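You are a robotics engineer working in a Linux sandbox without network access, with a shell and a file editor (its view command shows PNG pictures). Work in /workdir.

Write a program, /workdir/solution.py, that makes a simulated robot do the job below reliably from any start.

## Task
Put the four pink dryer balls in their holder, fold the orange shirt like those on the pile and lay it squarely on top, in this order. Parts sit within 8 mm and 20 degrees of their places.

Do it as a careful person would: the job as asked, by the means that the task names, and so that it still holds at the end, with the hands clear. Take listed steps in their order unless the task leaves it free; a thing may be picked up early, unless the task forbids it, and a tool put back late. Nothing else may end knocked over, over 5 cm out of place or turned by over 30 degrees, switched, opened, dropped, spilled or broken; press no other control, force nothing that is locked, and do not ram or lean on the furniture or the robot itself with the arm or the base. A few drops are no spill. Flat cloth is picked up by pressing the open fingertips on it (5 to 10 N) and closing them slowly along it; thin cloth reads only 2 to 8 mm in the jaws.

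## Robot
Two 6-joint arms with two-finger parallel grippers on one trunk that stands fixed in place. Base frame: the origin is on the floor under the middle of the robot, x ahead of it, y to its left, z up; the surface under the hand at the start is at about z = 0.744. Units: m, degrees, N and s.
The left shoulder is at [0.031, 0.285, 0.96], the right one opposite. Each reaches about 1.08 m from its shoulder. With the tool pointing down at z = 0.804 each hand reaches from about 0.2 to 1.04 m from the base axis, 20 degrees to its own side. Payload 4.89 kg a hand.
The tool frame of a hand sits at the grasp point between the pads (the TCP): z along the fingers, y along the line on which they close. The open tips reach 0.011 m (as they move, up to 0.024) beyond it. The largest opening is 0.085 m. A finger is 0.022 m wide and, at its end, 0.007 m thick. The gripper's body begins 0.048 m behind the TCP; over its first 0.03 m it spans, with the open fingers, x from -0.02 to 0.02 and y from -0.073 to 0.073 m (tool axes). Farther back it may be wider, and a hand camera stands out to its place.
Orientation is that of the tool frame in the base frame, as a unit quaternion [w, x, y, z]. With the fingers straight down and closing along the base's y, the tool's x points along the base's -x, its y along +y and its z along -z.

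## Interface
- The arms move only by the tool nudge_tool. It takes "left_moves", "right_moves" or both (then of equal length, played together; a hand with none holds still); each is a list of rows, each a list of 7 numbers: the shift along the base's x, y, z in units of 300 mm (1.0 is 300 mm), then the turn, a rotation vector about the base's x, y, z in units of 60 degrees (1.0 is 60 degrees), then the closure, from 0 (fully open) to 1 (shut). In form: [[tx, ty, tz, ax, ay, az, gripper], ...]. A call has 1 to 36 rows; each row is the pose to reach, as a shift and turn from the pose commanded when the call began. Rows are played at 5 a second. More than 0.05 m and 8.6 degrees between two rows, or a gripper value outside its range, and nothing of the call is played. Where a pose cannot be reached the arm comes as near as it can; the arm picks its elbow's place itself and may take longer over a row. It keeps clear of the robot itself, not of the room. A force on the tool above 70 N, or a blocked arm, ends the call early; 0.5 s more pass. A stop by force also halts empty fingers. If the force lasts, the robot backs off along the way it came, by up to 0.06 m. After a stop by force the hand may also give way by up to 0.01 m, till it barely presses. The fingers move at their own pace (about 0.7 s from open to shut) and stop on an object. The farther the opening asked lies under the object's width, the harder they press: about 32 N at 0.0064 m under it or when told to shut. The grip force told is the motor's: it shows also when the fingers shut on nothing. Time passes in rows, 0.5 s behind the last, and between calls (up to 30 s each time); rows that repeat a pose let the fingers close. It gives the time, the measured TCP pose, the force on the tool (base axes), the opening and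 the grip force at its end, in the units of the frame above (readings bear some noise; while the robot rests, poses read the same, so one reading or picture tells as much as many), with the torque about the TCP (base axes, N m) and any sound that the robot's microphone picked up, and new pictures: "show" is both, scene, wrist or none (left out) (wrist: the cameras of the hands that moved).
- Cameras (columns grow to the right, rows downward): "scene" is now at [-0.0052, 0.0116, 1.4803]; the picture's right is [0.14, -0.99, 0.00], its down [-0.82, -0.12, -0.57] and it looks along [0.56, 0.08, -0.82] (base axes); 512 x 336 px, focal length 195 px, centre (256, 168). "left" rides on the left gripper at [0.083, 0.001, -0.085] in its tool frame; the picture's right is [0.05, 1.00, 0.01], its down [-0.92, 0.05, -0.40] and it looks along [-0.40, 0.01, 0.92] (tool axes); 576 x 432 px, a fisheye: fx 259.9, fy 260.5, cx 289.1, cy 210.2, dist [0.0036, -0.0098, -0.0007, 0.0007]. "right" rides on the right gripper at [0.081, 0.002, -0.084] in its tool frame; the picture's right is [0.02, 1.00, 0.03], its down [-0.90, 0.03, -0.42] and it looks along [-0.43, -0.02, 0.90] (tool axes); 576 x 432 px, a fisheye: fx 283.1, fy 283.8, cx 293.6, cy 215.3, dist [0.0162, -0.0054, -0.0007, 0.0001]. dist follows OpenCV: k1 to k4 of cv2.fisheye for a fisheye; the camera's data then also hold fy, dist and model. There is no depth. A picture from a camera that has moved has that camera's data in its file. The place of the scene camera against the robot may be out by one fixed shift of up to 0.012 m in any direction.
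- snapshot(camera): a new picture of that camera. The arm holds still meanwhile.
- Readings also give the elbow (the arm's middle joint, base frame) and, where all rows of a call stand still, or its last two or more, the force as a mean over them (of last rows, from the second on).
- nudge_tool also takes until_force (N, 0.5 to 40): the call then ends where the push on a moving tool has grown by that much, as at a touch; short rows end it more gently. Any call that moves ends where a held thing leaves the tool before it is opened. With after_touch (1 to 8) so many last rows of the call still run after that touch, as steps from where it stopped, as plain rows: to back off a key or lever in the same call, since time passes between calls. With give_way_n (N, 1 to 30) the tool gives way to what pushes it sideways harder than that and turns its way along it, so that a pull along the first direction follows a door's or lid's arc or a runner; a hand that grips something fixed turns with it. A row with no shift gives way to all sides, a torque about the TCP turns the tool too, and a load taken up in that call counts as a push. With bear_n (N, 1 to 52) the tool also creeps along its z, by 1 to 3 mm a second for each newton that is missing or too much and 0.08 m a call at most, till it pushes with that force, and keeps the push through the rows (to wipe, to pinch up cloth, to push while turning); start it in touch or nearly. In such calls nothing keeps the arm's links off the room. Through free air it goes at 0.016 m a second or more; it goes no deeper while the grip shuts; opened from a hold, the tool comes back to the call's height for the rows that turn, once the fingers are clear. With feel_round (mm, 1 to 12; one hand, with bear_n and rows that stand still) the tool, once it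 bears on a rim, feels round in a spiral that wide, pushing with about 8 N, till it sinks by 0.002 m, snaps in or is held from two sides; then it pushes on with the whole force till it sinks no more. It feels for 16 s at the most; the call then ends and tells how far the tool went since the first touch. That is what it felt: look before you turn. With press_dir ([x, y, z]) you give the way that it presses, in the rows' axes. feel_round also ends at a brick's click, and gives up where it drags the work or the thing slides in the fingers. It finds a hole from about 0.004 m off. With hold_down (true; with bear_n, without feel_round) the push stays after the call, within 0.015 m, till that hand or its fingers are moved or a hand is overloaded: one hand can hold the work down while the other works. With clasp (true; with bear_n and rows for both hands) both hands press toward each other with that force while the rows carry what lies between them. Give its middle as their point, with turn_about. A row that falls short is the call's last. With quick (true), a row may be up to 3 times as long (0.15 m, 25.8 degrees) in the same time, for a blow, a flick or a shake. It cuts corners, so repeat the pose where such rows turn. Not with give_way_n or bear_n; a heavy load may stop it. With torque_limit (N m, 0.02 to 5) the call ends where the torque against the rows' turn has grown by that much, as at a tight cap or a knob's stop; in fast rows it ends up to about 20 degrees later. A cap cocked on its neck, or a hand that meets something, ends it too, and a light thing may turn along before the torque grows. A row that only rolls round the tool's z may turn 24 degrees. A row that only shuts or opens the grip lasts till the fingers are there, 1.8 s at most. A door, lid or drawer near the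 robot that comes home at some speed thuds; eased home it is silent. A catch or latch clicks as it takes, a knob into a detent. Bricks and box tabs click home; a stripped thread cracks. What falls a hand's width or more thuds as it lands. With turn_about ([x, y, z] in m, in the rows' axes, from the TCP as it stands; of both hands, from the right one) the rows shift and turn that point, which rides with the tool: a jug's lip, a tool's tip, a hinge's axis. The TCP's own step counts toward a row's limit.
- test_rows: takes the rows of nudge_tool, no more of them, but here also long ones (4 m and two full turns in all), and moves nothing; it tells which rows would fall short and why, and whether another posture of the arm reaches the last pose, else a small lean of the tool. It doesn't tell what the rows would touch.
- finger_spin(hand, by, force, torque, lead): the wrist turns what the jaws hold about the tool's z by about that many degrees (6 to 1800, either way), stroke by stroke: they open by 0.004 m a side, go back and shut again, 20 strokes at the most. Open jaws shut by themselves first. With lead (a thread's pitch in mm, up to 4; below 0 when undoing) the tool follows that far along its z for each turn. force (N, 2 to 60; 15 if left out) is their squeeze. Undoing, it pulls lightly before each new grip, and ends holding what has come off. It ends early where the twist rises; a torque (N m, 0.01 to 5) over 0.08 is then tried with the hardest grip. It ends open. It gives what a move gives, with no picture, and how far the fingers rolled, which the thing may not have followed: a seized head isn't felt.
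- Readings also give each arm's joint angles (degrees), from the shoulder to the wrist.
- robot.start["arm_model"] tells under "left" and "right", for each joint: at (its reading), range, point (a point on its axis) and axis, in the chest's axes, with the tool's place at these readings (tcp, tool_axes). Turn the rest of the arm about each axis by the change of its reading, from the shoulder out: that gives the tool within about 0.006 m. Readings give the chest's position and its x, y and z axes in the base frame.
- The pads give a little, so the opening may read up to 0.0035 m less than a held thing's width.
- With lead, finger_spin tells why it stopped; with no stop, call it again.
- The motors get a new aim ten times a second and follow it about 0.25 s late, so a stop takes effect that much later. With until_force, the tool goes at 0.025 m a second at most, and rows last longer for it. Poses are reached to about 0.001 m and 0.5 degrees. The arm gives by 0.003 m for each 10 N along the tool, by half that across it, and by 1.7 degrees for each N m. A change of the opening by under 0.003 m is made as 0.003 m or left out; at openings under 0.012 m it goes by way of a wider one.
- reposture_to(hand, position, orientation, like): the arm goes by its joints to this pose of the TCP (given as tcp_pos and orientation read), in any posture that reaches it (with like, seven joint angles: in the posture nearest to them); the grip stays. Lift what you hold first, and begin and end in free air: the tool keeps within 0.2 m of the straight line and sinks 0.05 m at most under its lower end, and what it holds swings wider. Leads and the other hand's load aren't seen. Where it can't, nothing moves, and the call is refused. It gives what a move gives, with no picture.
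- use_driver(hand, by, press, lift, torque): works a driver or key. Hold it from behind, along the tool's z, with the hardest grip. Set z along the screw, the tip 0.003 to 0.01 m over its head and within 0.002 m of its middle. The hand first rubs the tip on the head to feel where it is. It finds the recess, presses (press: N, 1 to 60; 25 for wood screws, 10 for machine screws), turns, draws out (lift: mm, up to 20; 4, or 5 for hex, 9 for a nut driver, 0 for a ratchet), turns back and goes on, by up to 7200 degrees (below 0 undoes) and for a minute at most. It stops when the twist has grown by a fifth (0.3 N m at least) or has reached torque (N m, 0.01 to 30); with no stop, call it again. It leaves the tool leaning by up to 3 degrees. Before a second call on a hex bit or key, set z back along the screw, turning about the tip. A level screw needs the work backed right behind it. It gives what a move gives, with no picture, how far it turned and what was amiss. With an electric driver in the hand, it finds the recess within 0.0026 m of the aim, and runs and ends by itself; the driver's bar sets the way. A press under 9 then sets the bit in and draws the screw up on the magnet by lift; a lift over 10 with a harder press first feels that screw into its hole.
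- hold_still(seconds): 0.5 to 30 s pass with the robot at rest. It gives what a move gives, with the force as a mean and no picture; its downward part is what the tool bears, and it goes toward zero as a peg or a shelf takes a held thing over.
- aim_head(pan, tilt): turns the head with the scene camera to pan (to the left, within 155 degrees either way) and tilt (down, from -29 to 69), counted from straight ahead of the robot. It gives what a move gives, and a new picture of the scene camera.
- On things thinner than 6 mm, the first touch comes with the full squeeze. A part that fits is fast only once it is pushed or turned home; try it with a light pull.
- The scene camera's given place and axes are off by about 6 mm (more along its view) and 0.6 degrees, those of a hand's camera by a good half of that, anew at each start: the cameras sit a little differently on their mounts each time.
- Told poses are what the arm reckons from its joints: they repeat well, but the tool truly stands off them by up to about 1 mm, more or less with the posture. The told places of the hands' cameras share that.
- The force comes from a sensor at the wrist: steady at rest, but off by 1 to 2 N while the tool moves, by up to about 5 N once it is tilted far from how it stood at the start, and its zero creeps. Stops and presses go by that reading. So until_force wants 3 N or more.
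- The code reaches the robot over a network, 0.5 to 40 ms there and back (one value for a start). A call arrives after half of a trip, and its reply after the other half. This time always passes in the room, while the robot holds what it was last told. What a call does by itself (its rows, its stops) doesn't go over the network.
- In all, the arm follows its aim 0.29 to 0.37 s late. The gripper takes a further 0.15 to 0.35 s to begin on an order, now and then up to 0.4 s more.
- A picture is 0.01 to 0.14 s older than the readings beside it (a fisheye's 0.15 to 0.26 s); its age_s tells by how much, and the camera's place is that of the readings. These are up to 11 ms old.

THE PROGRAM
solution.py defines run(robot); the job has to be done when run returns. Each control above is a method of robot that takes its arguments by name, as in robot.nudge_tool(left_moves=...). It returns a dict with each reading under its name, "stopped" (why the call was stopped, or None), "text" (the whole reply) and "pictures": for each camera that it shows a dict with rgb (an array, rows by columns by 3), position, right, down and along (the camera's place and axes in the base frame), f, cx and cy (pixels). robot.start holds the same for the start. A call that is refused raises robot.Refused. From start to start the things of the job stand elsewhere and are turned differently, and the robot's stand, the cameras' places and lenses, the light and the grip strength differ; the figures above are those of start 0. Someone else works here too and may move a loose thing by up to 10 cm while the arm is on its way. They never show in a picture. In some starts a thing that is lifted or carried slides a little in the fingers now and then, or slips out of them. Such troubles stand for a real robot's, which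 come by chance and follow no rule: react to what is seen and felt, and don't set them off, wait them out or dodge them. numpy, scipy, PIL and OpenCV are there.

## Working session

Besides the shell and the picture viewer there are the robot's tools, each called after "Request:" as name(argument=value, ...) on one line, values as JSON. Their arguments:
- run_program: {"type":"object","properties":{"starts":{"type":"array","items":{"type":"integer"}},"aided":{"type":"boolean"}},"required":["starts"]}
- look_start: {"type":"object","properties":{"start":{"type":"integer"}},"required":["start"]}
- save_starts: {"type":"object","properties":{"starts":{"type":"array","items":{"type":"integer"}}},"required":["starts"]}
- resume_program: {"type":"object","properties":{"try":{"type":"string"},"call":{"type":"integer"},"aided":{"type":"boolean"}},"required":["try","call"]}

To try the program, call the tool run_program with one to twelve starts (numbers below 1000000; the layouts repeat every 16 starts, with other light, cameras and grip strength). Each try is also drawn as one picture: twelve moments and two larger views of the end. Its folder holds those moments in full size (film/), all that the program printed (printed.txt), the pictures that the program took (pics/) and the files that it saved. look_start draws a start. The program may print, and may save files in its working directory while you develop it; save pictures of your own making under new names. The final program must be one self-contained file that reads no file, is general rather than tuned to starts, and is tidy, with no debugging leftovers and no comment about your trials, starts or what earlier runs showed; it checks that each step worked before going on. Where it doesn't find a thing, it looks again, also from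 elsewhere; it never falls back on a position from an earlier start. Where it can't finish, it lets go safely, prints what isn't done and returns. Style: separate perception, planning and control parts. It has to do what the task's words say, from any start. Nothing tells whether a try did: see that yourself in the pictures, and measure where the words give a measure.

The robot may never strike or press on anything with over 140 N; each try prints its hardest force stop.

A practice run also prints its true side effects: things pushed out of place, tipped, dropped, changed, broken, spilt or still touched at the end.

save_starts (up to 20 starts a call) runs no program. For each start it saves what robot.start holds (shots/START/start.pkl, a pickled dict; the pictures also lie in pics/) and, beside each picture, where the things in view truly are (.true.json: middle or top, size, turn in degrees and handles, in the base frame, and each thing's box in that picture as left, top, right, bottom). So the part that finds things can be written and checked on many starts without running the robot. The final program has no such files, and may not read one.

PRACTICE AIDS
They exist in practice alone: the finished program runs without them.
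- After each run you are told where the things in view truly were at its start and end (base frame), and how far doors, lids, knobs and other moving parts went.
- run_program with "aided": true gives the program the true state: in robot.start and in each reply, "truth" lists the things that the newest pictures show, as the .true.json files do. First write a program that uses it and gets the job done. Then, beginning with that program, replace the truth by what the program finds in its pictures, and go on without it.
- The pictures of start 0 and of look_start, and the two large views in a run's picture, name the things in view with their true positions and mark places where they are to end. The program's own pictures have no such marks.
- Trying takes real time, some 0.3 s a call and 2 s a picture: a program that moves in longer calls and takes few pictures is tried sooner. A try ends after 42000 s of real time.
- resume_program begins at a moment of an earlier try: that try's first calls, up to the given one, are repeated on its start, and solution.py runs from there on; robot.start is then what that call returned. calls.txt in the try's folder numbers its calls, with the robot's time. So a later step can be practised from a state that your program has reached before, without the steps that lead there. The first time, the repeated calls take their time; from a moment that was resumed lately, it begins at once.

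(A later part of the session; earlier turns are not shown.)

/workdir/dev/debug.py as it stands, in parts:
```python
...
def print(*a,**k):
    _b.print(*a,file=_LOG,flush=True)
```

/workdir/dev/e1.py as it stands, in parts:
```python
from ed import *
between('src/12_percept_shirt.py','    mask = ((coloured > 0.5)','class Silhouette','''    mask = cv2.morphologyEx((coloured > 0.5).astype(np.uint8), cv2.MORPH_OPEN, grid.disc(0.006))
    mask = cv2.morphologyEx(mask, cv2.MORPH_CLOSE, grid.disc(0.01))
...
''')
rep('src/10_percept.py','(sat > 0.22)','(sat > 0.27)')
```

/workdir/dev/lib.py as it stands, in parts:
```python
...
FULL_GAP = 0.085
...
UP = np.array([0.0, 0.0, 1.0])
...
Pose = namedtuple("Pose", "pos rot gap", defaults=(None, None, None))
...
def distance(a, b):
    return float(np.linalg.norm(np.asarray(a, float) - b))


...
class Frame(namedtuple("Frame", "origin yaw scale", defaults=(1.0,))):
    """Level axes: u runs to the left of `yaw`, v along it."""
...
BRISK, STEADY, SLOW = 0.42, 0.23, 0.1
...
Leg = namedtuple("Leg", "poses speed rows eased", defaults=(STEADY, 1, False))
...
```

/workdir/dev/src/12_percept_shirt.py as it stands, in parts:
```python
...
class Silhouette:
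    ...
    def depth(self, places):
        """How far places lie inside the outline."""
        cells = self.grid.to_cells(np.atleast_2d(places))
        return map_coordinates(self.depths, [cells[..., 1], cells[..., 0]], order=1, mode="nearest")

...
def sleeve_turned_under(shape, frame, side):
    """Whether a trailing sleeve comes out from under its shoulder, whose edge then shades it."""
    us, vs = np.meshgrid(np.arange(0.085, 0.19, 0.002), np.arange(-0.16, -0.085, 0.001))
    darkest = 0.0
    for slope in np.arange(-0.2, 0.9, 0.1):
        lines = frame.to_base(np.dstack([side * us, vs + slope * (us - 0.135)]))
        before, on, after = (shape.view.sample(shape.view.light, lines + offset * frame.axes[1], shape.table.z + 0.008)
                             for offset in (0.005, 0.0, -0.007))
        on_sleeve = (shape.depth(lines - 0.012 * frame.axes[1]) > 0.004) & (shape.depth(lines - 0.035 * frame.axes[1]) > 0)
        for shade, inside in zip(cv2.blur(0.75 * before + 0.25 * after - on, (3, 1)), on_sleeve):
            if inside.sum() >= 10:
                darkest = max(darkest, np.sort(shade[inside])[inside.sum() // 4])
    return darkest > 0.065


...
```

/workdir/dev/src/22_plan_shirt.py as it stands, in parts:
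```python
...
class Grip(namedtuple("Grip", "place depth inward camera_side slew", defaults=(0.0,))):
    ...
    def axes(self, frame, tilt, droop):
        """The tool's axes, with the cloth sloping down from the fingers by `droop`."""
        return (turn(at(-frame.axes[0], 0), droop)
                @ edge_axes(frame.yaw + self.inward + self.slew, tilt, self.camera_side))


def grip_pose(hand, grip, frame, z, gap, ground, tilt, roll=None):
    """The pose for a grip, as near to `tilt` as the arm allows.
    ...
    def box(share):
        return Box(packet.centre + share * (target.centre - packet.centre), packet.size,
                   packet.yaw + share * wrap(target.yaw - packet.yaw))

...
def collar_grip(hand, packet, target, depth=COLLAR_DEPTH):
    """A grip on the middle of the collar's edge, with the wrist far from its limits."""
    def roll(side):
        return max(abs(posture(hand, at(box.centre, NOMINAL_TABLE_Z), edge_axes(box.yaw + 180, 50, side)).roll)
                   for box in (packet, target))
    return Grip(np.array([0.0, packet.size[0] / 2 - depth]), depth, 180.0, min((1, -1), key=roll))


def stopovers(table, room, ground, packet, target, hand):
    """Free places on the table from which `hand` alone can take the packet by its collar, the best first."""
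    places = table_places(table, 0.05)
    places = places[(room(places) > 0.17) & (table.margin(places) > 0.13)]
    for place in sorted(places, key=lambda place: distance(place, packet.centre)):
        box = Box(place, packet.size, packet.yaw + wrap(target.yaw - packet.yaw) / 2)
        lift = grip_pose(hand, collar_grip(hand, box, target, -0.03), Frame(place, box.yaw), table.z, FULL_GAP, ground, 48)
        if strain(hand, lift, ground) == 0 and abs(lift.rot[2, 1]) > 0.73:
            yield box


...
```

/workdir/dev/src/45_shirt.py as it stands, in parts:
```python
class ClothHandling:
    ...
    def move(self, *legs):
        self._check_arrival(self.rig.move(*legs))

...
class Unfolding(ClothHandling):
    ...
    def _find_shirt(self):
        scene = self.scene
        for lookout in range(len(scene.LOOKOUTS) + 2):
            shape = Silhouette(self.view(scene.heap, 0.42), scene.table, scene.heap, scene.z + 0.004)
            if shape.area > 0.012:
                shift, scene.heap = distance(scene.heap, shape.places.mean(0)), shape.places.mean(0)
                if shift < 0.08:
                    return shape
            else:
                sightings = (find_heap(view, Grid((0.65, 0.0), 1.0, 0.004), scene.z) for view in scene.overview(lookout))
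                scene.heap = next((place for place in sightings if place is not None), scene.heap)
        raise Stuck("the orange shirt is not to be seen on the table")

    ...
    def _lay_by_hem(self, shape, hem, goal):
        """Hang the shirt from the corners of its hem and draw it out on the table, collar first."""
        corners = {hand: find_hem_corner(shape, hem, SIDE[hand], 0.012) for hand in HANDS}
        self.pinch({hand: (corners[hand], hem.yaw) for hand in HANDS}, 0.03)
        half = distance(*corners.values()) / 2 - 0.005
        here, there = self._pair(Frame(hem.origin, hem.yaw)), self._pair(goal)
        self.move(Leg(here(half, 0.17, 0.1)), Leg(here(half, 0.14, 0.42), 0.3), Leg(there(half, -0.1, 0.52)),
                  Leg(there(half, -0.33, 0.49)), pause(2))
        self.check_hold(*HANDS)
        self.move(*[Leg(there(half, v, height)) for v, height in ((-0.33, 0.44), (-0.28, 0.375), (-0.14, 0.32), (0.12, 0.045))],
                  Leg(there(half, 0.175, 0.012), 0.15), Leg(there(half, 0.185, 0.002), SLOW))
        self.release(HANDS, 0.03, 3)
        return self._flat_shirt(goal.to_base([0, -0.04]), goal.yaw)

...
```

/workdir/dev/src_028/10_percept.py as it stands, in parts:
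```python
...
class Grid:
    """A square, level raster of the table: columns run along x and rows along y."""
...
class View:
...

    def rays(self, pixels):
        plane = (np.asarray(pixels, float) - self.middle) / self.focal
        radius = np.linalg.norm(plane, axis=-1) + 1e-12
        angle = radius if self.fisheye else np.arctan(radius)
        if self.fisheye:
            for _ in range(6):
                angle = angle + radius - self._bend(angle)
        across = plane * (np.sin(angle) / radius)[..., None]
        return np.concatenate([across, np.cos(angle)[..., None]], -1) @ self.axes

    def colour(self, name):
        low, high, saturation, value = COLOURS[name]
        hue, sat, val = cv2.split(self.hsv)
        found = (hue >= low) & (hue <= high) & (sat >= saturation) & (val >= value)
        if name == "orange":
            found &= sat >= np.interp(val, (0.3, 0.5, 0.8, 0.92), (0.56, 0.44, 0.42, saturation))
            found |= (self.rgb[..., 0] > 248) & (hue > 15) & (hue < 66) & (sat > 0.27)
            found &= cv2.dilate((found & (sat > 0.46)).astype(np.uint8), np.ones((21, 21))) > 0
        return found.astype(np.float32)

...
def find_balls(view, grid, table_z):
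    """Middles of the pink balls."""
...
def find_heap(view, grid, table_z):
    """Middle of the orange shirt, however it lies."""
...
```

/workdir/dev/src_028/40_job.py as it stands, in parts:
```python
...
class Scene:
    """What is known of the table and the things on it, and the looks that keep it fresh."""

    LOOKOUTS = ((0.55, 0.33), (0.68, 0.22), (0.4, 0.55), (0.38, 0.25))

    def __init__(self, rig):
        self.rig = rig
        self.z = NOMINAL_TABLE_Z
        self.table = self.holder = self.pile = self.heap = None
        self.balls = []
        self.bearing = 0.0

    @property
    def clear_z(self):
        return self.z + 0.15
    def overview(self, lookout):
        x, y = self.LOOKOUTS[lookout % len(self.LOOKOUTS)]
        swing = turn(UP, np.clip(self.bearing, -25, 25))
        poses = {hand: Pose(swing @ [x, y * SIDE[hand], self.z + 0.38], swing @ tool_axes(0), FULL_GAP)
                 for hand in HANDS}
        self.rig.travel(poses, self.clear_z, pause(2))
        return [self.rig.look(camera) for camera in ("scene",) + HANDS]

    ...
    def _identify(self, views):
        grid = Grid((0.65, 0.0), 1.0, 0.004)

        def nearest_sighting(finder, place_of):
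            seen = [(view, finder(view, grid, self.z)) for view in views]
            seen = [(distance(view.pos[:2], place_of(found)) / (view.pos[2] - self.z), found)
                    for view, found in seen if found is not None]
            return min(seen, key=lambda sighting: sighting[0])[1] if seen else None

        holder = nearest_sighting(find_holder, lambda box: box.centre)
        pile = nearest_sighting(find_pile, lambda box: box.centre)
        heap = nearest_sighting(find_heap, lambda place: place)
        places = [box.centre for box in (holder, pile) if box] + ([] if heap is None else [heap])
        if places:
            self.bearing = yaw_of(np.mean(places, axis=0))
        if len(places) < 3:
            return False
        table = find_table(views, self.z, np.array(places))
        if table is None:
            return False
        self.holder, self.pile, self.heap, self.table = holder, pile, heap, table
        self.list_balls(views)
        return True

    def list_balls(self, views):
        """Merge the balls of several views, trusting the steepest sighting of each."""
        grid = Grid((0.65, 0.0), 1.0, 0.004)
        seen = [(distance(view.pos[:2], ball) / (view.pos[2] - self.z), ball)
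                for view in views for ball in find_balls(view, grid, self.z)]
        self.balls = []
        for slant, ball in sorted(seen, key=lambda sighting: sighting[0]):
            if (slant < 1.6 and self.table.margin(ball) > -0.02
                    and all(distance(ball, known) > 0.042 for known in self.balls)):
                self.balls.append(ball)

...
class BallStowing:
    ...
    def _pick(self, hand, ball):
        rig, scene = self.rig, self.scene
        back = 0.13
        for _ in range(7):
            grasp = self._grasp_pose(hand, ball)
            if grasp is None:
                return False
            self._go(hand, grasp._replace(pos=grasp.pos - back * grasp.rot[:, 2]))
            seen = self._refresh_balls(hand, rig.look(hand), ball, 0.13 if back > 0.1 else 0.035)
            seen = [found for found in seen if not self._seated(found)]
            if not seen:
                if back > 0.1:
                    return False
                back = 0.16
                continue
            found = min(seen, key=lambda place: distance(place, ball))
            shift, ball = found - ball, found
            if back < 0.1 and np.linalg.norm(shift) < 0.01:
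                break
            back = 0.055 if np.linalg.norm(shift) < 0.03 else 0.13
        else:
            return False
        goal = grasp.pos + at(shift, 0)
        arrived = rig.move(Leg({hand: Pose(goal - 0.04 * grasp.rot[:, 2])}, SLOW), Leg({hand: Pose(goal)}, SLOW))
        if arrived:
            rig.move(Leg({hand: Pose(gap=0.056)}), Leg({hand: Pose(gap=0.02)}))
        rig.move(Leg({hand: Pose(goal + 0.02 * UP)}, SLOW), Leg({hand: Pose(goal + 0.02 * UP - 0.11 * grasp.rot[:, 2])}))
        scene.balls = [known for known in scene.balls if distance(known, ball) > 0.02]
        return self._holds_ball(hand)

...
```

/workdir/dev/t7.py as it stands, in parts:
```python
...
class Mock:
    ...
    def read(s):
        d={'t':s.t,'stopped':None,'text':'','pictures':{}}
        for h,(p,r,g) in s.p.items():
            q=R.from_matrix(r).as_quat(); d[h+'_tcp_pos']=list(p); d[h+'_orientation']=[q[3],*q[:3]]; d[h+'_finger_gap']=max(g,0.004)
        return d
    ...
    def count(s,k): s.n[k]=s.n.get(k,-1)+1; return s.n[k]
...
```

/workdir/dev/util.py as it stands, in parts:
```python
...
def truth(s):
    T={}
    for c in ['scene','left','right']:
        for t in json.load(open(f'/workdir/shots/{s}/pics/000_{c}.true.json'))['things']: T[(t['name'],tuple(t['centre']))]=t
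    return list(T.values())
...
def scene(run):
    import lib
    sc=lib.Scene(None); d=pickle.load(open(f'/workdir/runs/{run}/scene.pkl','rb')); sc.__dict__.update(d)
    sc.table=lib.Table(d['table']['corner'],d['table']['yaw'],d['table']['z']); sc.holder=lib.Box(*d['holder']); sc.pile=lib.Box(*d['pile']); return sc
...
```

```bash
cd /workdir/dev && cat ed.py build.py; cp -r src src_031; grep -n "\.rays(" -r *.py src/*.py | head; python3 - <<'E'
import re
def rep(f,a,b):
    p='src/'+f; s=open(p).read(); assert s.count(a)==1,(f,a,s.count(a)); open(p,'w').write(s.replace(a,b))
s=open('src/10_percept.py').read()
i=s.index('    def rays(self'); j=s.index('    def colour(self')
open('rays_snippet.txt','w').write(s[i:j])
open('src/10_percept.py','w').write(s[:i]+s[j:])
rep('12_percept_shirt.py','''        on_sleeve = (shape.depth(lines - 0.012 * frame.axes[1]) > 0.004) & (shape.depth(lines - 0.035 * frame.axes[1]) > 0)
''','''        on_sleeve = ((shape.depth(lines - 0.012 * frame.axes[1]) > 0.004)
                     & (shape.depth(lines - 0.035 * frame.axes[1]) > 0))
''')
rep('22_plan_shirt.py','''        lift = grip_pose(hand, collar_grip(hand, box, target, -0.03), Frame(place, box.yaw), table.z, FULL_GAP, ground, 48)
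''','''        grip = collar_grip(hand, box, target, -0.03)
        lift = grip_pose(hand, grip, Frame(place, box.yaw), table.z, FULL_GAP, ground, 48)
''')
rep('40_job.py','''        rig.move(Leg({hand: Pose(goal + 0.02 * UP)}, SLOW), Leg({hand: Pose(goal + 0.02 * UP - 0.11 * grasp.rot[:, 2])}))
''','''        lifted = goal + 0.02 * UP
        rig.move(Leg({hand: Pose(lifted)}, SLOW), Leg({hand: Pose(lifted - 0.11 * grasp.rot[:, 2])}))
''')
rep('45_shirt.py','''                sightings = (find_heap(view, Grid((0.65, 0.0), 1.0, 0.004), scene.z) for view in scene.overview(lookout))
''','''                sightings = (find_heap(view, scene.WORKSPACE, scene.z) for view in scene.overview(lookout))
''')
rep('45_shirt.py','''        self.move(*[Leg(there(half, v, height)) for v, height in ((-0.33, 0.44), (-0.28, 0.375), (-0.14, 0.32), (0.12, 0.045))],
''','''        descent = ((-0.33, 0.44), (-0.28, 0.375), (-0.14, 0.32), (0.12, 0.045))
        self.move(*[Leg(there(half, v, height)) for v, height in descent],
''')
rep('40_job.py','''(0.38, 0.25))

    def __init__(self, rig):''','''(0.38, 0.25))
    WORKSPACE = Grid((0.65, 0.0), 1.0, 0.004)

    def __init__(self, rig):''')
rep('40_job.py','''        grid = Grid((0.65, 0.0), 1.0, 0.004)

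        def nearest_sighting(finder, place_of):
            seen = [(view, finder(view, grid, self.z)) for view in views]''','''        def nearest_sighting(finder, place_of):
            seen = [(view, finder(view, self.WORKSPACE, self.z)) for view in views]''')
rep('40_job.py','''        grid = Grid((0.65, 0.0), 1.0, 0.004)
        seen = [(distance(view.pos[:2], ball) / (view.pos[2] - self.z), ball)
                for view in views for ball in find_balls(view, grid, self.z)]''','''        seen = [(distance(view.pos[:2], ball) / (view.pos[2] - self.z), ball)
                for view in views for ball in find_balls(view, self.WORKSPACE, self.z)]''')
E
python3 build.py final; python3 lint.py; python3 smoke.py 2>&1 | tail -5
```

```text
def rep(f,a,b,n=1):
    f='/workdir/dev/'+f; s=open(f).read(); assert s.count(a)>=1,(f,a); assert n==0 or s.count(a)==n,(f,a,s.count(a)); open(f,'w').write(s.replace(a,b))
def between(f,a,b,new):
    f='/workdir/dev/'+f; s=open(f).read(); i=s.index(a); j=s.index(b,i+1) if b else len(s); open(f,'w').write(s[:i]+new+s[j:])
import glob,sys,os
os.chdir('/workdir/dev')
def lib(): return ''.join(open(f).read() for f in sorted(glob.glob('src/*.py')))
if __name__=='__main__':
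    s=lib(); open('lib.py','w').write(s)
    if len(sys.argv)>1:
        if sys.argv[1]=='final': s=s.rstrip()+'\n'
        else:
            import time; s+=f'\n_DEADLINE={time.time()+60*float(os.environ.get("MIN",60))}\n'+open('debug.py').read()
            for a in sys.argv[1:]:
                if a!='dbg': s+='\n'+open(f'exp/{a}.py').read()
        compile(s,'s','exec'); open('../solution.py','w').write(s)
cam0.py:25:        d=s.rays(uv); return s.pos+d*((z-s.pos[2])/d[...,2])[...,None]
unused const TCP
unused const MORPH_ELLIPSE
unused const COLOR_RGB2HSV
unused const RETR_EXTERNAL
unused const CHAIN_APPROX_NONE
unused const MORPH_BLACKHAT
undefined {'setback', 'reason'}
smoke ok
```

Request:
run_program(starts=[100,101,102,103,104,108,109,110,111,112,113,115])

```text
start 100: the program ran to its end; ended at 356 s after 163 calls; force stops 0; side effects: none; picture: runs/032_start100/film.png
truly, at the start (base frame, m): ball holder middle [0.969, -0.306, 0.761], turned -117.0 degrees; dryer ball middle [0.683, -0.09, 0.773], turned -77.0 degrees; dryer ball middle [0.778, -0.166, 0.773], turned -97.0 degrees; dryer ball middle [0.918, -0.033, 0.773], turned 178.0 degrees; dryer ball middle [0.773, -0.071, 0.773], turned -17.0 degrees; orange toddler shirt middle [0.711, 0.249, 0.771], its own corners (two of the hem, then the upper outer ends) [[0.622, 0.24, 0.75], [0.634, 0.314, 0.751], [0.733, 0.333, 0.751], [0.766, 0.21, 0.749]], the middle of its top edge [0.776, 0.307, 0.764], 20% lying open; folded toddler shirt middle [0.669, -0.382, 0.808]; folded toddler shirt middle [0.674, -0.379, 0.783]; folded toddler shirt middle [0.666, -0.378, 0.76]
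truly, at the end (base frame, m): ball holder middle [0.969, -0.306, 0.761], turned -117.0 degrees; dryer ball middle [0.928, -0.32, 0.777], turned -74.0 degrees; dryer ball middle [1.011, -0.29, 0.777], turned -40.0 degrees; dryer ball middle [0.981, -0.344, 0.777], turned 175.0 degrees; dryer ball middle [0.961, -0.265, 0.777], turned -22.0 degrees; orange toddler shirt middle [0.665, -0.367, 0.83], its own corners (two of the hem, then the upper outer ends) [[0.703, -0.355, 0.83], [0.657, -0.418, 0.827], [0.678, -0.413, 0.829], [0.692, -0.394, 0.834]], the middle of its top edge [0.72, -0.436, 0.833], 21% lying open; dryer sheets box middle [1.19, -0.48, 0.791], turned -101.0 degrees; linen water bottle middle [1.157, -0.606, 0.832], turned -36.0 degrees; folded toddler shirt middle [0.669, -0.382, 0.804]; folded toddler shirt middle [0.674, -0.379, 0.782]; folded toddler shirt middle [0.666, -0.378, 0.759]
Done: the balls are in their holder and the folded shirt lies on the pile.

start 101: the program ran to its end; ended at 356 s after 158 calls; force stops 0; side effects: none; picture: runs/032_start101/film.png
truly, at the start (base frame, m): ball holder middle [0.926, -0.492, 0.743], turned -158.0 degrees; dryer ball middle [0.711, -0.198, 0.754], turned -11.0 degrees; dryer ball middle [0.836, -0.13, 0.754], turned 171.0 degrees; dryer ball middle [0.78, -0.228, 0.754], turned 66.0 degrees; dryer ball middle [0.625, -0.198, 0.754], turned -25.0 degrees; orange toddler shirt middle [0.743, 0.157, 0.754], its own corners (two of the hem, then the upper outer ends) [[0.658, 0.182, 0.732], [0.696, 0.246, 0.733], [0.795, 0.227, 0.733], [0.781, 0.101, 0.731]], the middle of its top edge [0.825, 0.188, 0.746], 20% lying open; folded toddler shirt middle [0.66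, -0.369, 0.79]; folded toddler shirt middle [0.662, -0.363, 0.766]; folded toddler shirt middle [0.655, -0.368, 0.742]
truly, at the end (base frame, m): ball holder middle [0.926, -0.492, 0.743], turned -158.0 degrees; dryer ball middle [0.94, -0.46, 0.758], turned -66.0 degrees; dryer ball middle [0.911, -0.527, 0.758], turned 145.0 degrees; dryer ball middle [0.966, -0.51, 0.758], turned 34.0 degrees; dryer ball middle [0.891, -0.479, 0.758], turned -99.0 degrees; orange toddler shirt middle [0.645, -0.365, 0.812], its own corners (two of the hem, then the upper outer ends) [[0.694, -0.34, 0.806], [0.646, -0.402, 0.806], [0.683, -0.403, 0.81], [0.684, -0.354, 0.818]], the middle of its top edge [0.728, -0.391, 0.807], 20% lying open; dryer sheets box middle [1.103, -0.676, 0.771], turned -82.0 degrees; linen water bottle middle [1.005, -0.797, 0.818], turned -128.0 degrees; folded toddler shirt middle [0.661, -0.369, 0.787]; folded toddler shirt middle [0.662, -0.363, 0.764]; folded toddler shirt middle [0.656, -0.368, 0.741]
Done: the balls are in their holder and the folded shirt lies on the pile.

start 102: the program ran to its end; ended at 377 s after 168 calls; force stops 0; side effects: none; picture: runs/032_start102/film.png
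truly, at the start (base frame, m): ball holder middle [0.731, -0.235, 0.751], turned -97.0 degrees; dryer ball middle [0.556, -0.114, 0.762], turned 97.0 degrees; dryer ball middle [0.586, -0.024, 0.762], turned 163.0 degrees; dryer ball middle [0.488, -0.012, 0.762], turned -6.0 degrees; dryer ball middle [0.347, -0.155, 0.762], turned -15.0 degrees; orange toddler shirt middle [0.373, 0.31, 0.762], its own corners (two of the hem, then the upper outer ends) [[0.292, 0.274, 0.741], [0.281, 0.348, 0.742], [0.369, 0.397, 0.741], [0.438, 0.29, 0.74]], the middle of its top edge [0.417, 0.385, 0.755], 20% lying open; dryer sheets box middle [0.907, -0.478, 0.78], turned -105.0 degrees; folded toddler shirt middle [0.394, -0.337, 0.799]; folded toddler shirt middle [0.393, -0.331, 0.774]; folded toddler shirt middle [0.39, -0.339, 0.751]
truly, at the end (base frame, m): ball holder middle [0.731, -0.235, 0.751], turned -97.0 degrees; dryer ball middle [0.766, -0.21, 0.766], turned 106.0 degrees; dryer ball middle [0.755, -0.266, 0.766], turned 169.0 degrees; dryer ball middle [0.707, -0.204, 0.766], turned -1.0 degrees; dryer ball middle [0.697, -0.258, 0.766], turned -33.0 degrees; orange toddler shirt middle [0.385, -0.333, 0.821], its own corners (two of the hem, then the upper outer ends) [[0.377, -0.301, 0.822], [0.41, -0.374, 0.818], [0.447, -0.357, 0.82], [0.406, -0.305, 0.829]], the middle of its top edge [0.466, -0.312, 0.821], 21% lying open; dryer sheets box middle [0.907, -0.478, 0.78], turned -105.0 degrees; folded toddler shirt middle [0.394, -0.337, 0.796]; folded toddler shirt middle [0.393, -0.331, 0.773]; folded toddler shirt middle [0.39, -0.339, 0.75]
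Done: the balls are in their holder and the folded shirt lies on the pile.

start 103: the program ran to its end; ended at 367 s after 162 calls; force stops 0; side effects: none; picture: runs/032_start103/film.png
truly, at the start (base frame, m): ball holder middle [0.724, -0.264, 0.756], turned -169.0 degrees; dryer ball middle [0.691, -0.062, 0.767], turned -5.0 degrees; dryer ball middle [0.638, 0.041, 0.767], turned 153.0 degrees; dryer ball middle [0.571, -0.085, 0.767], turned -133.0 degrees; dryer ball middle [0.392, -0.091, 0.767], turned 54.0 degrees; orange toddler shirt middle [0.468, 0.377, 0.766], its own corners (two of the hem, then the upper outer ends) [[0.398, 0.323, 0.745], [0.369, 0.392, 0.746], [0.444, 0.46, 0.745], [0.536, 0.373, 0.744]], the middle of its top edge [0.493, 0.461, 0.758], 20% lying open; folded toddler shirt middle [0.517, -0.346, 0.803]; folded toddler shirt middle [0.523, -0.343, 0.778]; folded toddler shirt middle [0.514, -0.342, 0.755]
truly, at the end (base frame, m): ball holder middle [0.724, -0.264, 0.756], turned -169.0 degrees; dryer ball middle [0.744, -0.226, 0.771], turned -40.0 degrees; dryer ball middle [0.689, -0.241, 0.771], turned 90.0 degrees; dryer ball middle [0.756, -0.287, 0.771], turned 174.0 degrees; dryer ball middle [0.701, -0.296, 0.771], turned -6.0 degrees; orange toddler shirt middle [0.513, -0.323, 0.824], its own corners (two of the hem, then the upper outer ends) [[0.571, -0.327, 0.829], [0.528, -0.355, 0.828], [0.492, -0.357, 0.824], [0.548, -0.333, 0.823]], the middle of its top edge [0.578, -0.383, 0.825], 22% lying open; folded toddler shirt middle [0.517, -0.345, 0.799]; folded toddler shirt middle [0.523, -0.342, 0.777]; folded toddler shirt middle [0.514, -0.342, 0.754]; dryer sheets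 box middle [1.073, -0.391, 0.788], turned -130.0 degrees; linen water bottle middle [1.096, -0.543, 0.839], turned -82.0 degrees
Done: the balls are in their holder and the folded shirt lies on the pile.

start 104: the program ran to its end; ended at 368 s after 159 calls; force stops 0; side effects: none; picture: runs/032_start104/film.png
truly, at the start (base frame, m): ball holder middle [0.824, -0.499, 0.75], turned -24.0 degrees; dryer ball middle [0.657, -0.349, 0.763], turned 97.0 degrees; dryer ball middle [0.607, -0.296, 0.763], turned -33.0 degrees; dryer ball middle [0.463, -0.311, 0.763], turned -7.0 degrees; dryer ball middle [0.851, -0.298, 0.763], turned -106.0 degrees; orange toddler shirt middle [0.549, 0.108, 0.759], its own corners (two of the hem, then the upper outer ends) [[0.461, 0.115, 0.738], [0.485, 0.185, 0.739], [0.586, 0.187, 0.738], [0.597, 0.061, 0.737]], the middle of its top edge [0.624, 0.155, 0.752], 20% lying open; folded toddler shirt middle [0.495, -0.55, 0.796]; folded toddler shirt middle [0.493, -0.544, 0.771]; folded toddler shirt middle [0.49, -0.552, 0.748]
truly, at the end (base frame, m): ball holder middle [0.824, -0.499, 0.75], turned -24.0 degrees; dryer ball middle [0.836, -0.541, 0.768], turned 132.0 degrees; dryer ball middle [0.811, -0.458, 0.767], turned -17.0 degrees; dryer ball middle [0.777, -0.517, 0.768], turned 16.0 degrees; dryer ball middle [0.863, -0.486, 0.767], turned -90.0 degrees; orange toddler shirt middle [0.471, -0.553, 0.817], its own corners (two of the hem, then the upper outer ends) [[0.503, -0.511, 0.816], [0.5, -0.576, 0.807], [0.524, -0.573, 0.819], [0.464, -0.515, 0.821]], the middle of its top edge [0.553, -0.52, 0.813], 21% lying open; dryer sheets box middle [0.987, -0.709, 0.781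], turned -108.0 degrees; linen water bottle middle [0.935, -0.874, 0.821], turned -127.0 degrees; folded toddler shirt middle [0.495, -0.55, 0.792]; folded toddler shirt middle [0.493, -0.544, 0.77]; folded toddler shirt middle [0.491, -0.552, 0.747]
Done: the balls are in their holder and the folded shirt lies on the pile.

start 108: the program ran to its end; ended at 465 s after 194 calls; force stops 0; side effects: none; picture: runs/032_start108/film.png
truly, at the start (base frame, m): ball holder middle [0.984, -0.162, 0.749], turned 96.0 degrees; dryer ball middle [0.754, 0.08, 0.76], turned 12.0 degrees; dryer ball middle [0.699, 0.207, 0.76], turned 135.0 degrees; dryer ball middle [0.923, 0.145, 0.76], turned -153.0 degrees; dryer ball middle [0.835, -0.022, 0.76], turned -110.0 degrees; orange toddler shirt middle [0.621, 0.353, 0.759], its own corners (two of the hem, then the upper outer ends) [[0.534, 0.336, 0.738], [0.539, 0.411, 0.739], [0.636, 0.439, 0.738], [0.68, 0.32, 0.737]], the middle of its top edge [0.681, 0.417, 0.751], 20% lying open; folded toddler shirt middle [0.806, -0.315, 0.796]; folded toddler shirt middle [0.8, -0.314, 0.771]; folded toddler shirt middle [0.806, -0.32, 0.747]
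truly, at the end (base frame, m): ball holder middle [0.984, -0.162, 0.749], turned 96.0 degrees; dryer ball middle [0.952, -0.133, 0.764], turned 35.0 degrees; dryer ball middle [0.96, -0.197, 0.764], turned 141.0 degrees; dryer ball middle [1.014, -0.194, 0.765], turned -159.0 degrees; dryer ball middle [1.007, -0.126, 0.765], turned -82.0 degrees; orange toddler shirt middle [0.796, -0.339, 0.815], its own corners (two of the hem, then the upper outer ends) [[0.781, -0.273, 0.814], [0.805, -0.36, 0.81], [0.846, -0.295, 0.808], [0.774, -0.307, 0.817]], the middle of its top edge [0.812, -0.242, 0.814], 21% lying open; folded toddler shirt middle [0.806, -0.316, 0.791]; folded toddler shirt middle [0.8, -0.315, 0.769]; folded toddler shirt middle [0.806, -0.32, 0.747]; dryer sheets box middle [1.276, -0.244, 0.781], turned -102.0 degrees; linen water bottle middle [1.309, -0.417, 0.819], turned -10.0 degrees
Beginning again with the shirt: an arm was held up.
Done: the balls are in their holder and the folded shirt lies on the pile.

start 109: the program ran to its end; ended at 594 s after 249 calls; force stops 0; side effects: none; picture: runs/032_start109/film.png
truly, at the start (base frame, m): ball holder middle [0.891, -0.342, 0.751], turned 47.0 degrees; dryer ball middle [0.728, -0.075, 0.763], turned -41.0 degrees; dryer ball middle [0.537, -0.139, 0.763], turned 103.0 degrees; dryer ball middle [0.688, -0.281, 0.763], turned 92.0 degrees; dryer ball middle [0.586, -0.248, 0.763], turned 153.0 degrees; orange toddler shirt middle [0.663, 0.139, 0.761], its own corners (two of the hem, then the upper outer ends) [[0.579, 0.111, 0.74], [0.574, 0.185, 0.741], [0.666, 0.226, 0.74], [0.725, 0.114, 0.739]], the middle of its top edge [0.713, 0.211, 0.754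], 20% lying open; folded toddler shirt middle [0.515, -0.5, 0.798]; folded toddler shirt middle [0.511, -0.494, 0.773]; folded toddler shirt middle [0.511, -0.503, 0.75]
truly, at the end (base frame, m): ball holder middle [0.891, -0.342, 0.751], turned 47.0 degrees; dryer ball middle [0.891, -0.296, 0.768], turned -59.0 degrees; dryer ball middle [0.846, -0.344, 0.767], turned 84.0 degrees; dryer ball middle [0.931, -0.342, 0.767], turned 87.0 degrees; dryer ball middle [0.888, -0.383, 0.767], turned 147.0 degrees; orange toddler shirt middle [0.497, -0.516, 0.82], its own corners (two of the hem, then the upper outer ends) [[0.508, -0.486, 0.824], [0.544, -0.511, 0.812], [0.561, -0.511, 0.818], [0.525, -0.457, 0.817]], the middle of its top edge [0.585, -0.467, 0.82], 22% lying open; dryer sheets box middle [0.956, -0.704, 0.78], turned -102.0 degrees
Beginning again with the shirt: the shirt does not lie flat.
Beginning again with the shirt: the shirt does not lie flat.
Beginning again with the shirt: the hem does not lie free.
Done: the balls are in their holder and the folded shirt lies on the pile.

start 110: the program ran to its end; ended at 376 s after 167 calls; force stops 0; side effects: none; picture: runs/032_start110/film.png
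truly, at the start (base frame, m): ball holder middle [1.002, -0.317, 0.761], turned 11.0 degrees; dryer ball middle [0.698, 0.083, 0.774], turned 153.0 degrees; dryer ball middle [0.735, -0.006, 0.774], turned -158.0 degrees; dryer ball middle [0.844, -0.123, 0.774], turned -133.0 degrees; dryer ball middle [0.651, -0.164, 0.774], turned 37.0 degrees; orange toddler shirt middle [0.707, 0.339, 0.771], its own corners (two of the hem, then the upper outer ends) [[0.618, 0.342, 0.749], [0.64, 0.414, 0.75], [0.741, 0.419, 0.75], [0.756, 0.293, 0.748]], the middle of its top edge [0.779, 0.388, 0.763], 20% lying open; folded toddler shirt middle [0.678, -0.338, 0.807]; folded toddler shirt middle [0.682, -0.334, 0.783]; folded toddler shirt middle [0.674, -0.335, 0.759]
truly, at the end (base frame, m): ball holder middle [1.002, -0.316, 0.761], turned 11.0 degrees; dryer ball middle [0.966, -0.294, 0.778], turned 95.0 degrees; dryer ball middle [0.979, -0.354, 0.778], turned -166.0 degrees; dryer ball middle [1.04, -0.336, 0.778], turned -163.0 degrees; dryer ball middle [1.022, -0.276, 0.779], turned -59.0 degrees; orange toddler shirt middle [0.667, -0.318, 0.828], its own corners (two of the hem, then the upper outer ends) [[0.704, -0.342, 0.833], [0.681, -0.279, 0.828], [0.656, -0.366, 0.82], [0.709, -0.346, 0.835]], the middle of its top edge [0.73, -0.388, 0.826], 20% lying open; dryer sheets box middle [1.153, -0.405, 0.79], turned -71.0 degrees; linen water bottle middle [1.089, -0.568, 0.845], turned -36.0 degrees; folded toddler shirt middle [0.678, -0.338, 0.804]; folded toddler shirt middle [0.682, -0.334, 0.781]; folded toddler shirt middle [0.674, -0.335, 0.759]
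Done: the balls are in their holder and the folded shirt lies on the pile.

start 111: the program ran to its end; ended at 388 s after 176 calls; force stops 0; side effects: none; picture: runs/032_start111/film.png
truly, at the start (base frame, m): ball holder middle [0.976, -0.068, 0.751], turned -109.0 degrees; dryer ball middle [0.911, 0.183, 0.763], turned -149.0 degrees; dryer ball middle [0.774, 0.227, 0.763], turned -154.0 degrees; dryer ball middle [0.806, 0.098, 0.763], turned -76.0 degrees; dryer ball middle [0.643, 0.293, 0.763], turned 5.0 degrees; orange toddler shirt middle [0.621, 0.543, 0.76], its own corners (two of the hem, then the upper outer ends) [[0.536, 0.52, 0.739], [0.535, 0.595, 0.74], [0.63, 0.629, 0.739], [0.682, 0.514, 0.738]], the middle of its top edge [0.677, 0.611, 0.753], 20% lying open; folded toddler shirt middle [0.643, -0.087, 0.797]; folded toddler shirt middle [0.648, -0.083, 0.772]; folded toddler shirt middle [0.64, -0.084, 0.749]
truly, at the end (base frame, m): ball holder middle [0.976, -0.068, 0.751], turned -109.0 degrees; dryer ball middle [0.99, -0.109, 0.768], turned -170.0 degrees; dryer ball middle [0.955, -0.023, 0.768], turned -173.0 degrees; dryer ball middle [1.014, -0.052, 0.768], turned -82.0 degrees; dryer ball middle [0.938, -0.085, 0.768], turned -23.0 degrees; orange toddler shirt middle [0.628, -0.078, 0.819], its own corners (two of the hem, then the upper outer ends) [[0.665, -0.072, 0.81], [0.579, -0.105, 0.821], [0.625, -0.141, 0.817], [0.671, -0.084, 0.824]], the middle of its top edge [0.692, -0.132, 0.816], 20% lying open; dryer sheets box middle [1.15, -0.219, 0.782], turned -86.0 degrees; folded toddler shirt middle [0.643, -0.088, 0.794]; linen water bottle middle [1.111, -0.377, 0.827], turned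 -113.0 degrees; folded toddler shirt middle [0.648, -0.083, 0.771]; folded toddler shirt middle [0.64, -0.084, 0.748]
Done: the balls are in their holder and the folded shirt lies on the pile.

start 112: the program ran to its end; ended at 360 s after 162 calls; force stops 0; side effects: none; picture: runs/032_start112/film.png
truly, at the start (base frame, m): ball holder middle [0.684, -0.283, 0.757], turned -80.0 degrees; dryer ball middle [0.582, -0.088, 0.768], turned -127.0 degrees; dryer ball middle [0.403, -0.247, 0.768], turned 171.0 degrees; dryer ball middle [0.496, 0.024, 0.768], turned -160.0 degrees; dryer ball middle [0.658, -0.06, 0.768], turned -97.0 degrees; orange toddler shirt middle [0.428, 0.218, 0.768], its own corners (two of the hem, then the upper outer ends) [[0.349, 0.179, 0.746], [0.334, 0.252, 0.747], [0.42, 0.305, 0.747], [0.494, 0.202, 0.745]], the middle of its top edge [0.468, 0.296, 0.76], 20% lying open; folded toddler shirt middle [0.486, -0.468, 0.804]; folded toddler shirt middle [0.491, -0.464, 0.78]; folded toddler shirt middle [0.482, -0.465, 0.756]
truly, at the end (base frame, m): ball holder middle [0.684, -0.283, 0.757], turned -80.0 degrees; dryer ball middle [0.705, -0.251, 0.772], turned 178.0 degrees; dryer ball middle [0.647, -0.257, 0.772], turned 132.0 degrees; dryer ball middle [0.657, -0.318, 0.772], turned 135.0 degrees; dryer ball middle [0.715, -0.307, 0.772], turned -150.0 degrees; orange toddler shirt middle [0.463, -0.453, 0.825], its own corners (two of the hem, then the upper outer ends) [[0.506, -0.488, 0.823], [0.439, -0.489, 0.824], [0.481, -0.516, 0.823], [0.534, -0.441, 0.831]], the middle of its top edge [0.534, -0.504, 0.824], 22% lying open; folded toddler shirt middle [0.486, -0.467, 0.801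]; folded toddler shirt middle [0.491, -0.464, 0.779]; folded toddler shirt middle [0.482, -0.465, 0.756]; dryer sheets box middle [0.986, -0.49, 0.789], turned -72.0 degrees
Done: the balls are in their holder and the folded shirt lies on the pile.

start 113: the program ran to its end; ended at 410 s after 174 calls; force stops 0; side effects: none; picture: runs/032_start113/film.png
truly, at the start (base frame, m): ball holder middle [0.713, -0.719, 0.749], turned 107.0 degrees; dryer ball middle [0.573, -0.56, 0.761], turned -115.0 degrees; dryer ball middle [0.373, -0.556, 0.761], turned 138.0 degrees; dryer ball middle [0.481, -0.599, 0.761], turned -22.0 degrees; dryer ball middle [0.409, -0.36, 0.761], turned -51.0 degrees; orange toddler shirt middle [0.709, -0.17, 0.76], its own corners (two of the hem, then the upper outer ends) [[0.644, -0.11, 0.738], [0.707, -0.07, 0.739], [0.787, -0.132, 0.739], [0.717, -0.237, 0.738]], the middle of its top edge [0.796, -0.181, 0.752], 20% lying open; folded toddler shirt middle [0.274, -0.743, 0.796]; folded toddler shirt middle [0.28, -0.741, 0.772]; folded toddler shirt middle [0.271, -0.739, 0.748]
truly, at the end (base frame, m): ball holder middle [0.713, -0.719, 0.749], turned 107.0 degrees; dryer ball middle [0.753, -0.735, 0.765], turned -120.0 degrees; dryer ball middle [0.695, -0.758, 0.765], turned -177.0 degrees; dryer ball middle [0.736, -0.686, 0.765], turned -13.0 degrees; dryer ball middle [0.68, -0.702, 0.765], turned -66.0 degrees; orange toddler shirt middle [0.27, -0.711, 0.818], its own corners (two of the hem, then the upper outer ends) [[0.282, -0.682, 0.811], [0.258, -0.779, 0.817], [0.267, -0.761, 0.823], [0.302, -0.76, 0.825]], the middle of its top edge [0.309, -0.796, 0.829], 18% lying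 open; dryer sheets box middle [0.601, -1.116, 0.777], turned -94.0 degrees
Done: the balls are in their holder and the folded shirt lies on the pile.

start 115: the program ran to its end; ended at 350 s after 159 calls; force stops 0; side effects: none; picture: runs/032_start115/film.png
truly, at the start (base frame, m): ball holder middle [0.83, -0.195, 0.745], turned 117.0 degrees; dryer ball middle [0.606, 0.072, 0.757], turned 41.0 degrees; dryer ball middle [0.518, 0.143, 0.757], turned -152.0 degrees; dryer ball middle [0.754, -0.04, 0.757], turned 53.0 degrees; dryer ball middle [0.46, -0.062, 0.757], turned -132.0 degrees; orange toddler shirt middle [0.44, 0.441, 0.755], its own corners (two of the hem, then the upper outer ends) [[0.357, 0.41, 0.734], [0.349, 0.484, 0.735], [0.441, 0.528, 0.734], [0.503, 0.418, 0.733]], the middle of its top edge [0.488, 0.514, 0.747], 20% lying open; folded toddler shirt middle [0.558, -0.23, 0.792]; folded toddler shirt middle [0.564, -0.228, 0.767]; folded toddler shirt middle [0.555, -0.226, 0.744]
truly, at the end (base frame, m): ball holder middle [0.831, -0.195, 0.745], turned 117.0 degrees; dryer ball middle [0.848, -0.156, 0.761], turned 5.0 degrees; dryer ball middle [0.791, -0.182, 0.761], turned 154.0 degrees; dryer ball middle [0.868, -0.206, 0.761], turned 16.0 degrees; dryer ball middle [0.817, -0.233, 0.761], turned -142.0 degrees; orange toddler shirt middle [0.548, -0.219, 0.812], its own corners (two of the hem, then the upper outer ends) [[0.572, -0.255, 0.807], [0.571, -0.279, 0.807], [0.525, -0.274, 0.817], [0.577, -0.236, 0.817]], the middle of its top edge [0.605, -0.288, 0.811], 20% lying open; dryer sheets box middle [1.073, -0.281, 0.771], turned -123.0 degrees; linen water bottle middle [1.044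, -0.436, 0.824], turned -127.0 degrees; folded toddler shirt middle [0.557, -0.23, 0.788]; folded toddler shirt middle [0.564, -0.228, 0.765]; folded toddler shirt middle [0.555, -0.226, 0.743]
Done: the balls are in their holder and the folded shirt lies on the pile.
```

```bash
cd /workdir/dev; cp -r src src_032; cp ../solution.py solution_032.py; cat util.py; cat fin.py; ls ../runs/032_start100 ../runs/032_start100/film; ls ../runs/032_start100/pics | tail -12; tail -12 ../runs/032_start100/calls.txt | cut -c1-200
```

```text
import json,numpy as np,pickle
from PIL import Image
def load(path):
    path=path.replace('.png','')
    d=json.load(open(path+'.json')); d['rgb']=np.array(Image.open(path+'.png').convert('RGB')); return d
def truth(s):
    T={}
    for c in ['scene','left','right']:
        for t in json.load(open(f'/workdir/shots/{s}/pics/000_{c}.true.json'))['things']: T[(t['name'],tuple(t['centre']))]=t
    return list(T.values())
def start(s): return pickle.load(open(f'/workdir/shots/{s}/start.pkl','rb'))
def grid(ims,cols,out='/workdir/pics/m.png'):
    h=max(i.shape[0] for i in ims);w=max(i.shape[1] for i in ims)
    M=np.zeros(((len(ims)+cols-1)//cols*h,cols*w,3),np.uint8)
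    for k,i in enumerate(ims):
        if i.ndim==2: i=np.dstack([i]*3)
        M[k//cols*h:k//cols*h+i.shape[0],k%cols*w:k%cols*w+i.shape[1]]=i
    Image.fromarray(M).save(out)
import glob
def pk(run,pat='*'):
    return sorted(glob.glob(f'/workdir/runs/{run}/v{pat}.pkl'))
def pv(f): return pickle.load(open(f,'rb'))
def label(im,t):
    import cv2
    im=np.ascontiguousarray(im).copy(); cv2.putText(im,t,(3,14),0,.45,(0,0,0),3); cv2.putText(im,t,(3,14),0,.45,(255,255,0),1); return im
def up(im): return np.ascontiguousarray(np.swapaxes(im,0,1)[::-1,::-1])
def scene(run):
    import lib
    sc=lib.Scene(None); d=pickle.load(open(f'/workdir/runs/{run}/scene.pkl','rb')); sc.__dict__.update(d)
    sc.table=lib.Table(d['table']['corner'],d['table']['yaw'],d['table']['z']); sc.holder=lib.Box(*d['holder']); sc.pile=lib.Box(*d['pile']); return sc
def shirt(d):
    r=[t for t in d['truth'] or [] if 'orange' in t['name']]; return r[0] if r else None
def inframe(v,F,z,u0,u1,v0,v1,cell,lines=0.05):
    "picture in the shirt's axes: hem up, +u left"
    import cv2
    U,V=np.meshgrid(np.arange(u1,u0,-cell),np.arange(v1,v0,-cell)); P=F._replace(scale=1).to_base(np.dstack([U,V]))
    im=cv2.remap(v.rgb,v.project(np.dstack([P,np.full(U.shape,z)])).astype(np.float32),None,cv2.INTER_CUBIC)
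    im=np.clip(im*(225/max(np.percentile(im[...,0],60),40)),0,255).astype(np.uint8)
    px=lambda p:np.round((np.array([u1,v1])-p)/cell).astype(int)
    if lines:
        for a in np.arange(-.5,.5,lines):
            for b in np.arange(-.5,.5,lines): cv2.circle(im,tuple(px(np.array([a,b])).tolist()),2 if abs(a)<1e-6 or abs(b)<1e-6 else 1,(0,0,255),-1)
    return im,px
def views(r): return [f for f in pk(r) if 'scene' not in f and pv(f)['who'].startswith('view<')]
"fin.py batch : true corners of the shirt and of the pile's top shirt in the pile's axes, mm"
import sys,os,glob; from util import *; from lib import *
for r in sorted(glob.glob(f'/workdir/runs/{sys.argv[1]}_*')):
    r=os.path.basename(r); sc=scene(r); fs=[f for f in views(r) if 'packet' in pv(f)['who']]
    if not fs: continue
    d=pv(fs[-1]); t=shirt(d); F=Frame(sc.pile.centre,sc.pile.yaw)
    if distance(t['centre'][:2],F.origin)>.1: continue
    p=max([t for t in truth(int(r.split('start')[1])%16) if 'folded' in t['name']],key=lambda t:t['centre'][2])
    o=lambda C:sorted((F.to_local(np.array(C))*1000).round().astype(int).tolist(),key=yaw_of)
    print(r[9:],o(t['corners']),'neck',o([t['neck']])[0],'pile',o(p['corners']))
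../runs/032_start100:
calls.txt
film
film.png
pics
printed.txt
solution.py

../runs/032_start100/film:
00_0s.png
01_12s.png
02_36s.png
03_54s.png
04_79s.png
05_96s.png
06_118s.png
07_142s.png
08_196s.png
09_245s.png
10_311s.png
11_356s.png
162_left.json
162_left.png
171_left.json
171_left.png
174_right.json
174_right.png
188_right.json
188_right.png
194_right.json
194_right.png
196_right.json
196_right.png
152 324.5 s nudge_tool
153 328.8 s nudge_tool
154 331.6 s nudge_tool
155 335.0 s nudge_tool
156 335.0 s snapshot
157 342.9 s nudge_tool
158 350.8 s nudge_tool
159 352.2 s nudge_tool
160 354.0 s nudge_tool
161 354.0 s snapshot
162 355.9 s nudge_tool
163 355.9 s snapshot
```

View /workdir/runs/032_start100/film.png

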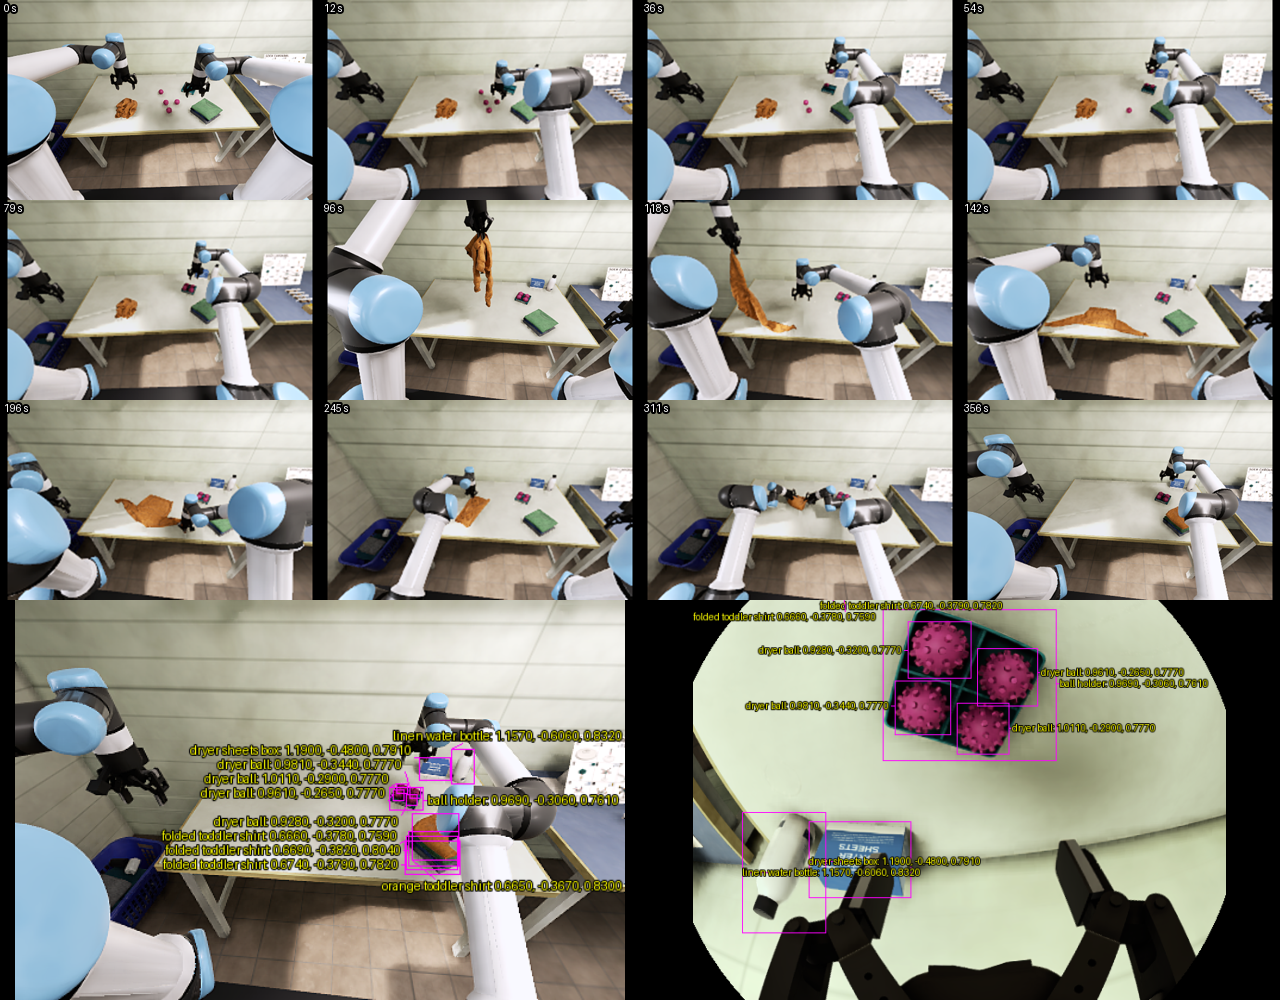

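```bash
cd /workdir/dev; python3 - <<'E'
from util import *
for t in truth(4):
    print({k:v for k,v in t.items() if k!='box'})
E
cat ../runs/032_start100/printed.txt; cat t25.py
```

```text
{'name': 'ball holder', 'centre': [0.969, -0.306, 0.761], 'size': [0.123, 0.123, 0.026], 'yaw': -117.0, 'tilt': 0, 'foot_top_z': [0.748, 0.774]}
{'name': 'dryer ball', 'centre': [0.683, -0.09, 0.773], 'size': [0.051, 0.051, 0.05], 'yaw': -77.0, 'tilt': 0, 'foot_top_z': [0.748, 0.798]}
{'name': 'dryer ball', 'centre': [0.778, -0.166, 0.773], 'size': [0.051, 0.051, 0.05], 'yaw': -97.0, 'tilt': 0, 'foot_top_z': [0.748, 0.798]}
{'name': 'dryer ball', 'centre': [0.918, -0.033, 0.773], 'size': [0.051, 0.051, 0.05], 'yaw': 178.0, 'tilt': 0, 'foot_top_z': [0.748, 0.798]}
{'name': 'dryer ball', 'centre': [0.773, -0.071, 0.773], 'size': [0.051, 0.051, 0.05], 'yaw': -17.0, 'tilt': 0, 'foot_top_z': [0.748, 0.798]}
{'name': 'orange toddler shirt', 'centre': [0.711, 0.249, 0.771], 'corners': [[0.798, 0.31, 0.765], [0.637, 0.332, 0.754], [0.638, 0.196, 0.773], [0.777, 0.18, 0.776]], 'top_z': 0.819, 'own_corners': [[0.622, 0.24, 0.75], [0.634, 0.314, 0.751], [0.733, 0.333, 0.751], [0.766, 0.21, 0.749]], 'lies_open': 0.2, 'neck': [0.776, 0.307, 0.764]}
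{'name': 'folded toddler shirt', 'centre': [0.669, -0.382, 0.808], 'corners': [[0.794, -0.393, 0.819], [0.688, -0.257, 0.818], [0.559, -0.349, 0.82], [0.646, -0.503, 0.819]], 'top_z': 0.821}
{'name': 'folded toddler shirt', 'centre': [0.674, -0.379, 0.783], 'corners': [[0.799, -0.388, 0.794], [0.691, -0.254, 0.794], [0.564, -0.348, 0.795], [0.654, -0.5, 0.794]], 'top_z': 0.796}
{'name': 'folded toddler shirt', 'centre': [0.666, -0.378, 0.76], 'corners': [[0.791, -0.393, 0.77], [0.689, -0.254, 0.77], [0.557, -0.342, 0.771], [0.639, -0.499, 0.771]], 'top_z': 0.772}
Done: the balls are in their holder and the folded shirt lies on the pile.
"all looks at the packet from the table to the end"
import cv2,sys; from util import *; from lib import *
rows=[]
for s in sys.argv[2:]:
    r=f'{sys.argv[1]}_start{s}'; sc=scene(r); fs=[f for f in views(r) if 'packet' in pv(f)['who']]; ims=[]
    for f in fs:
        d=pv(f); F=Frame(sc.pile.centre,sc.pile.yaw); t=shirt(d)
        if distance(t['centre'][:2],F.origin)>.1: continue
        im,px=inframe(View(d['pic']),F,sc.z+.088,-.12,.12,-.12,.12,.0011,0)
        cv2.polylines(im,[px(mirrored([(.5,-.5),(.5,.5)])*sc.pile.size[::-1])],True,(0,0,255),1)
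        for c in t['corners']: cv2.circle(im,tuple(px(F.to_local(c)).tolist()),3,(0,255,255),-1)
        ims.append(label(im,s+f" top {t['top_z']-sc.z-.071:.3f}"))
    rows.append(np.hstack(ims))
w=1750; lines=[[]]
for x in rows:
    if sum(i.shape[1] for i in lines[-1])+x.shape[1]>w: lines.append([])
    lines[-1].append(x)
grid([np.hstack(l) for l in lines],1)
```

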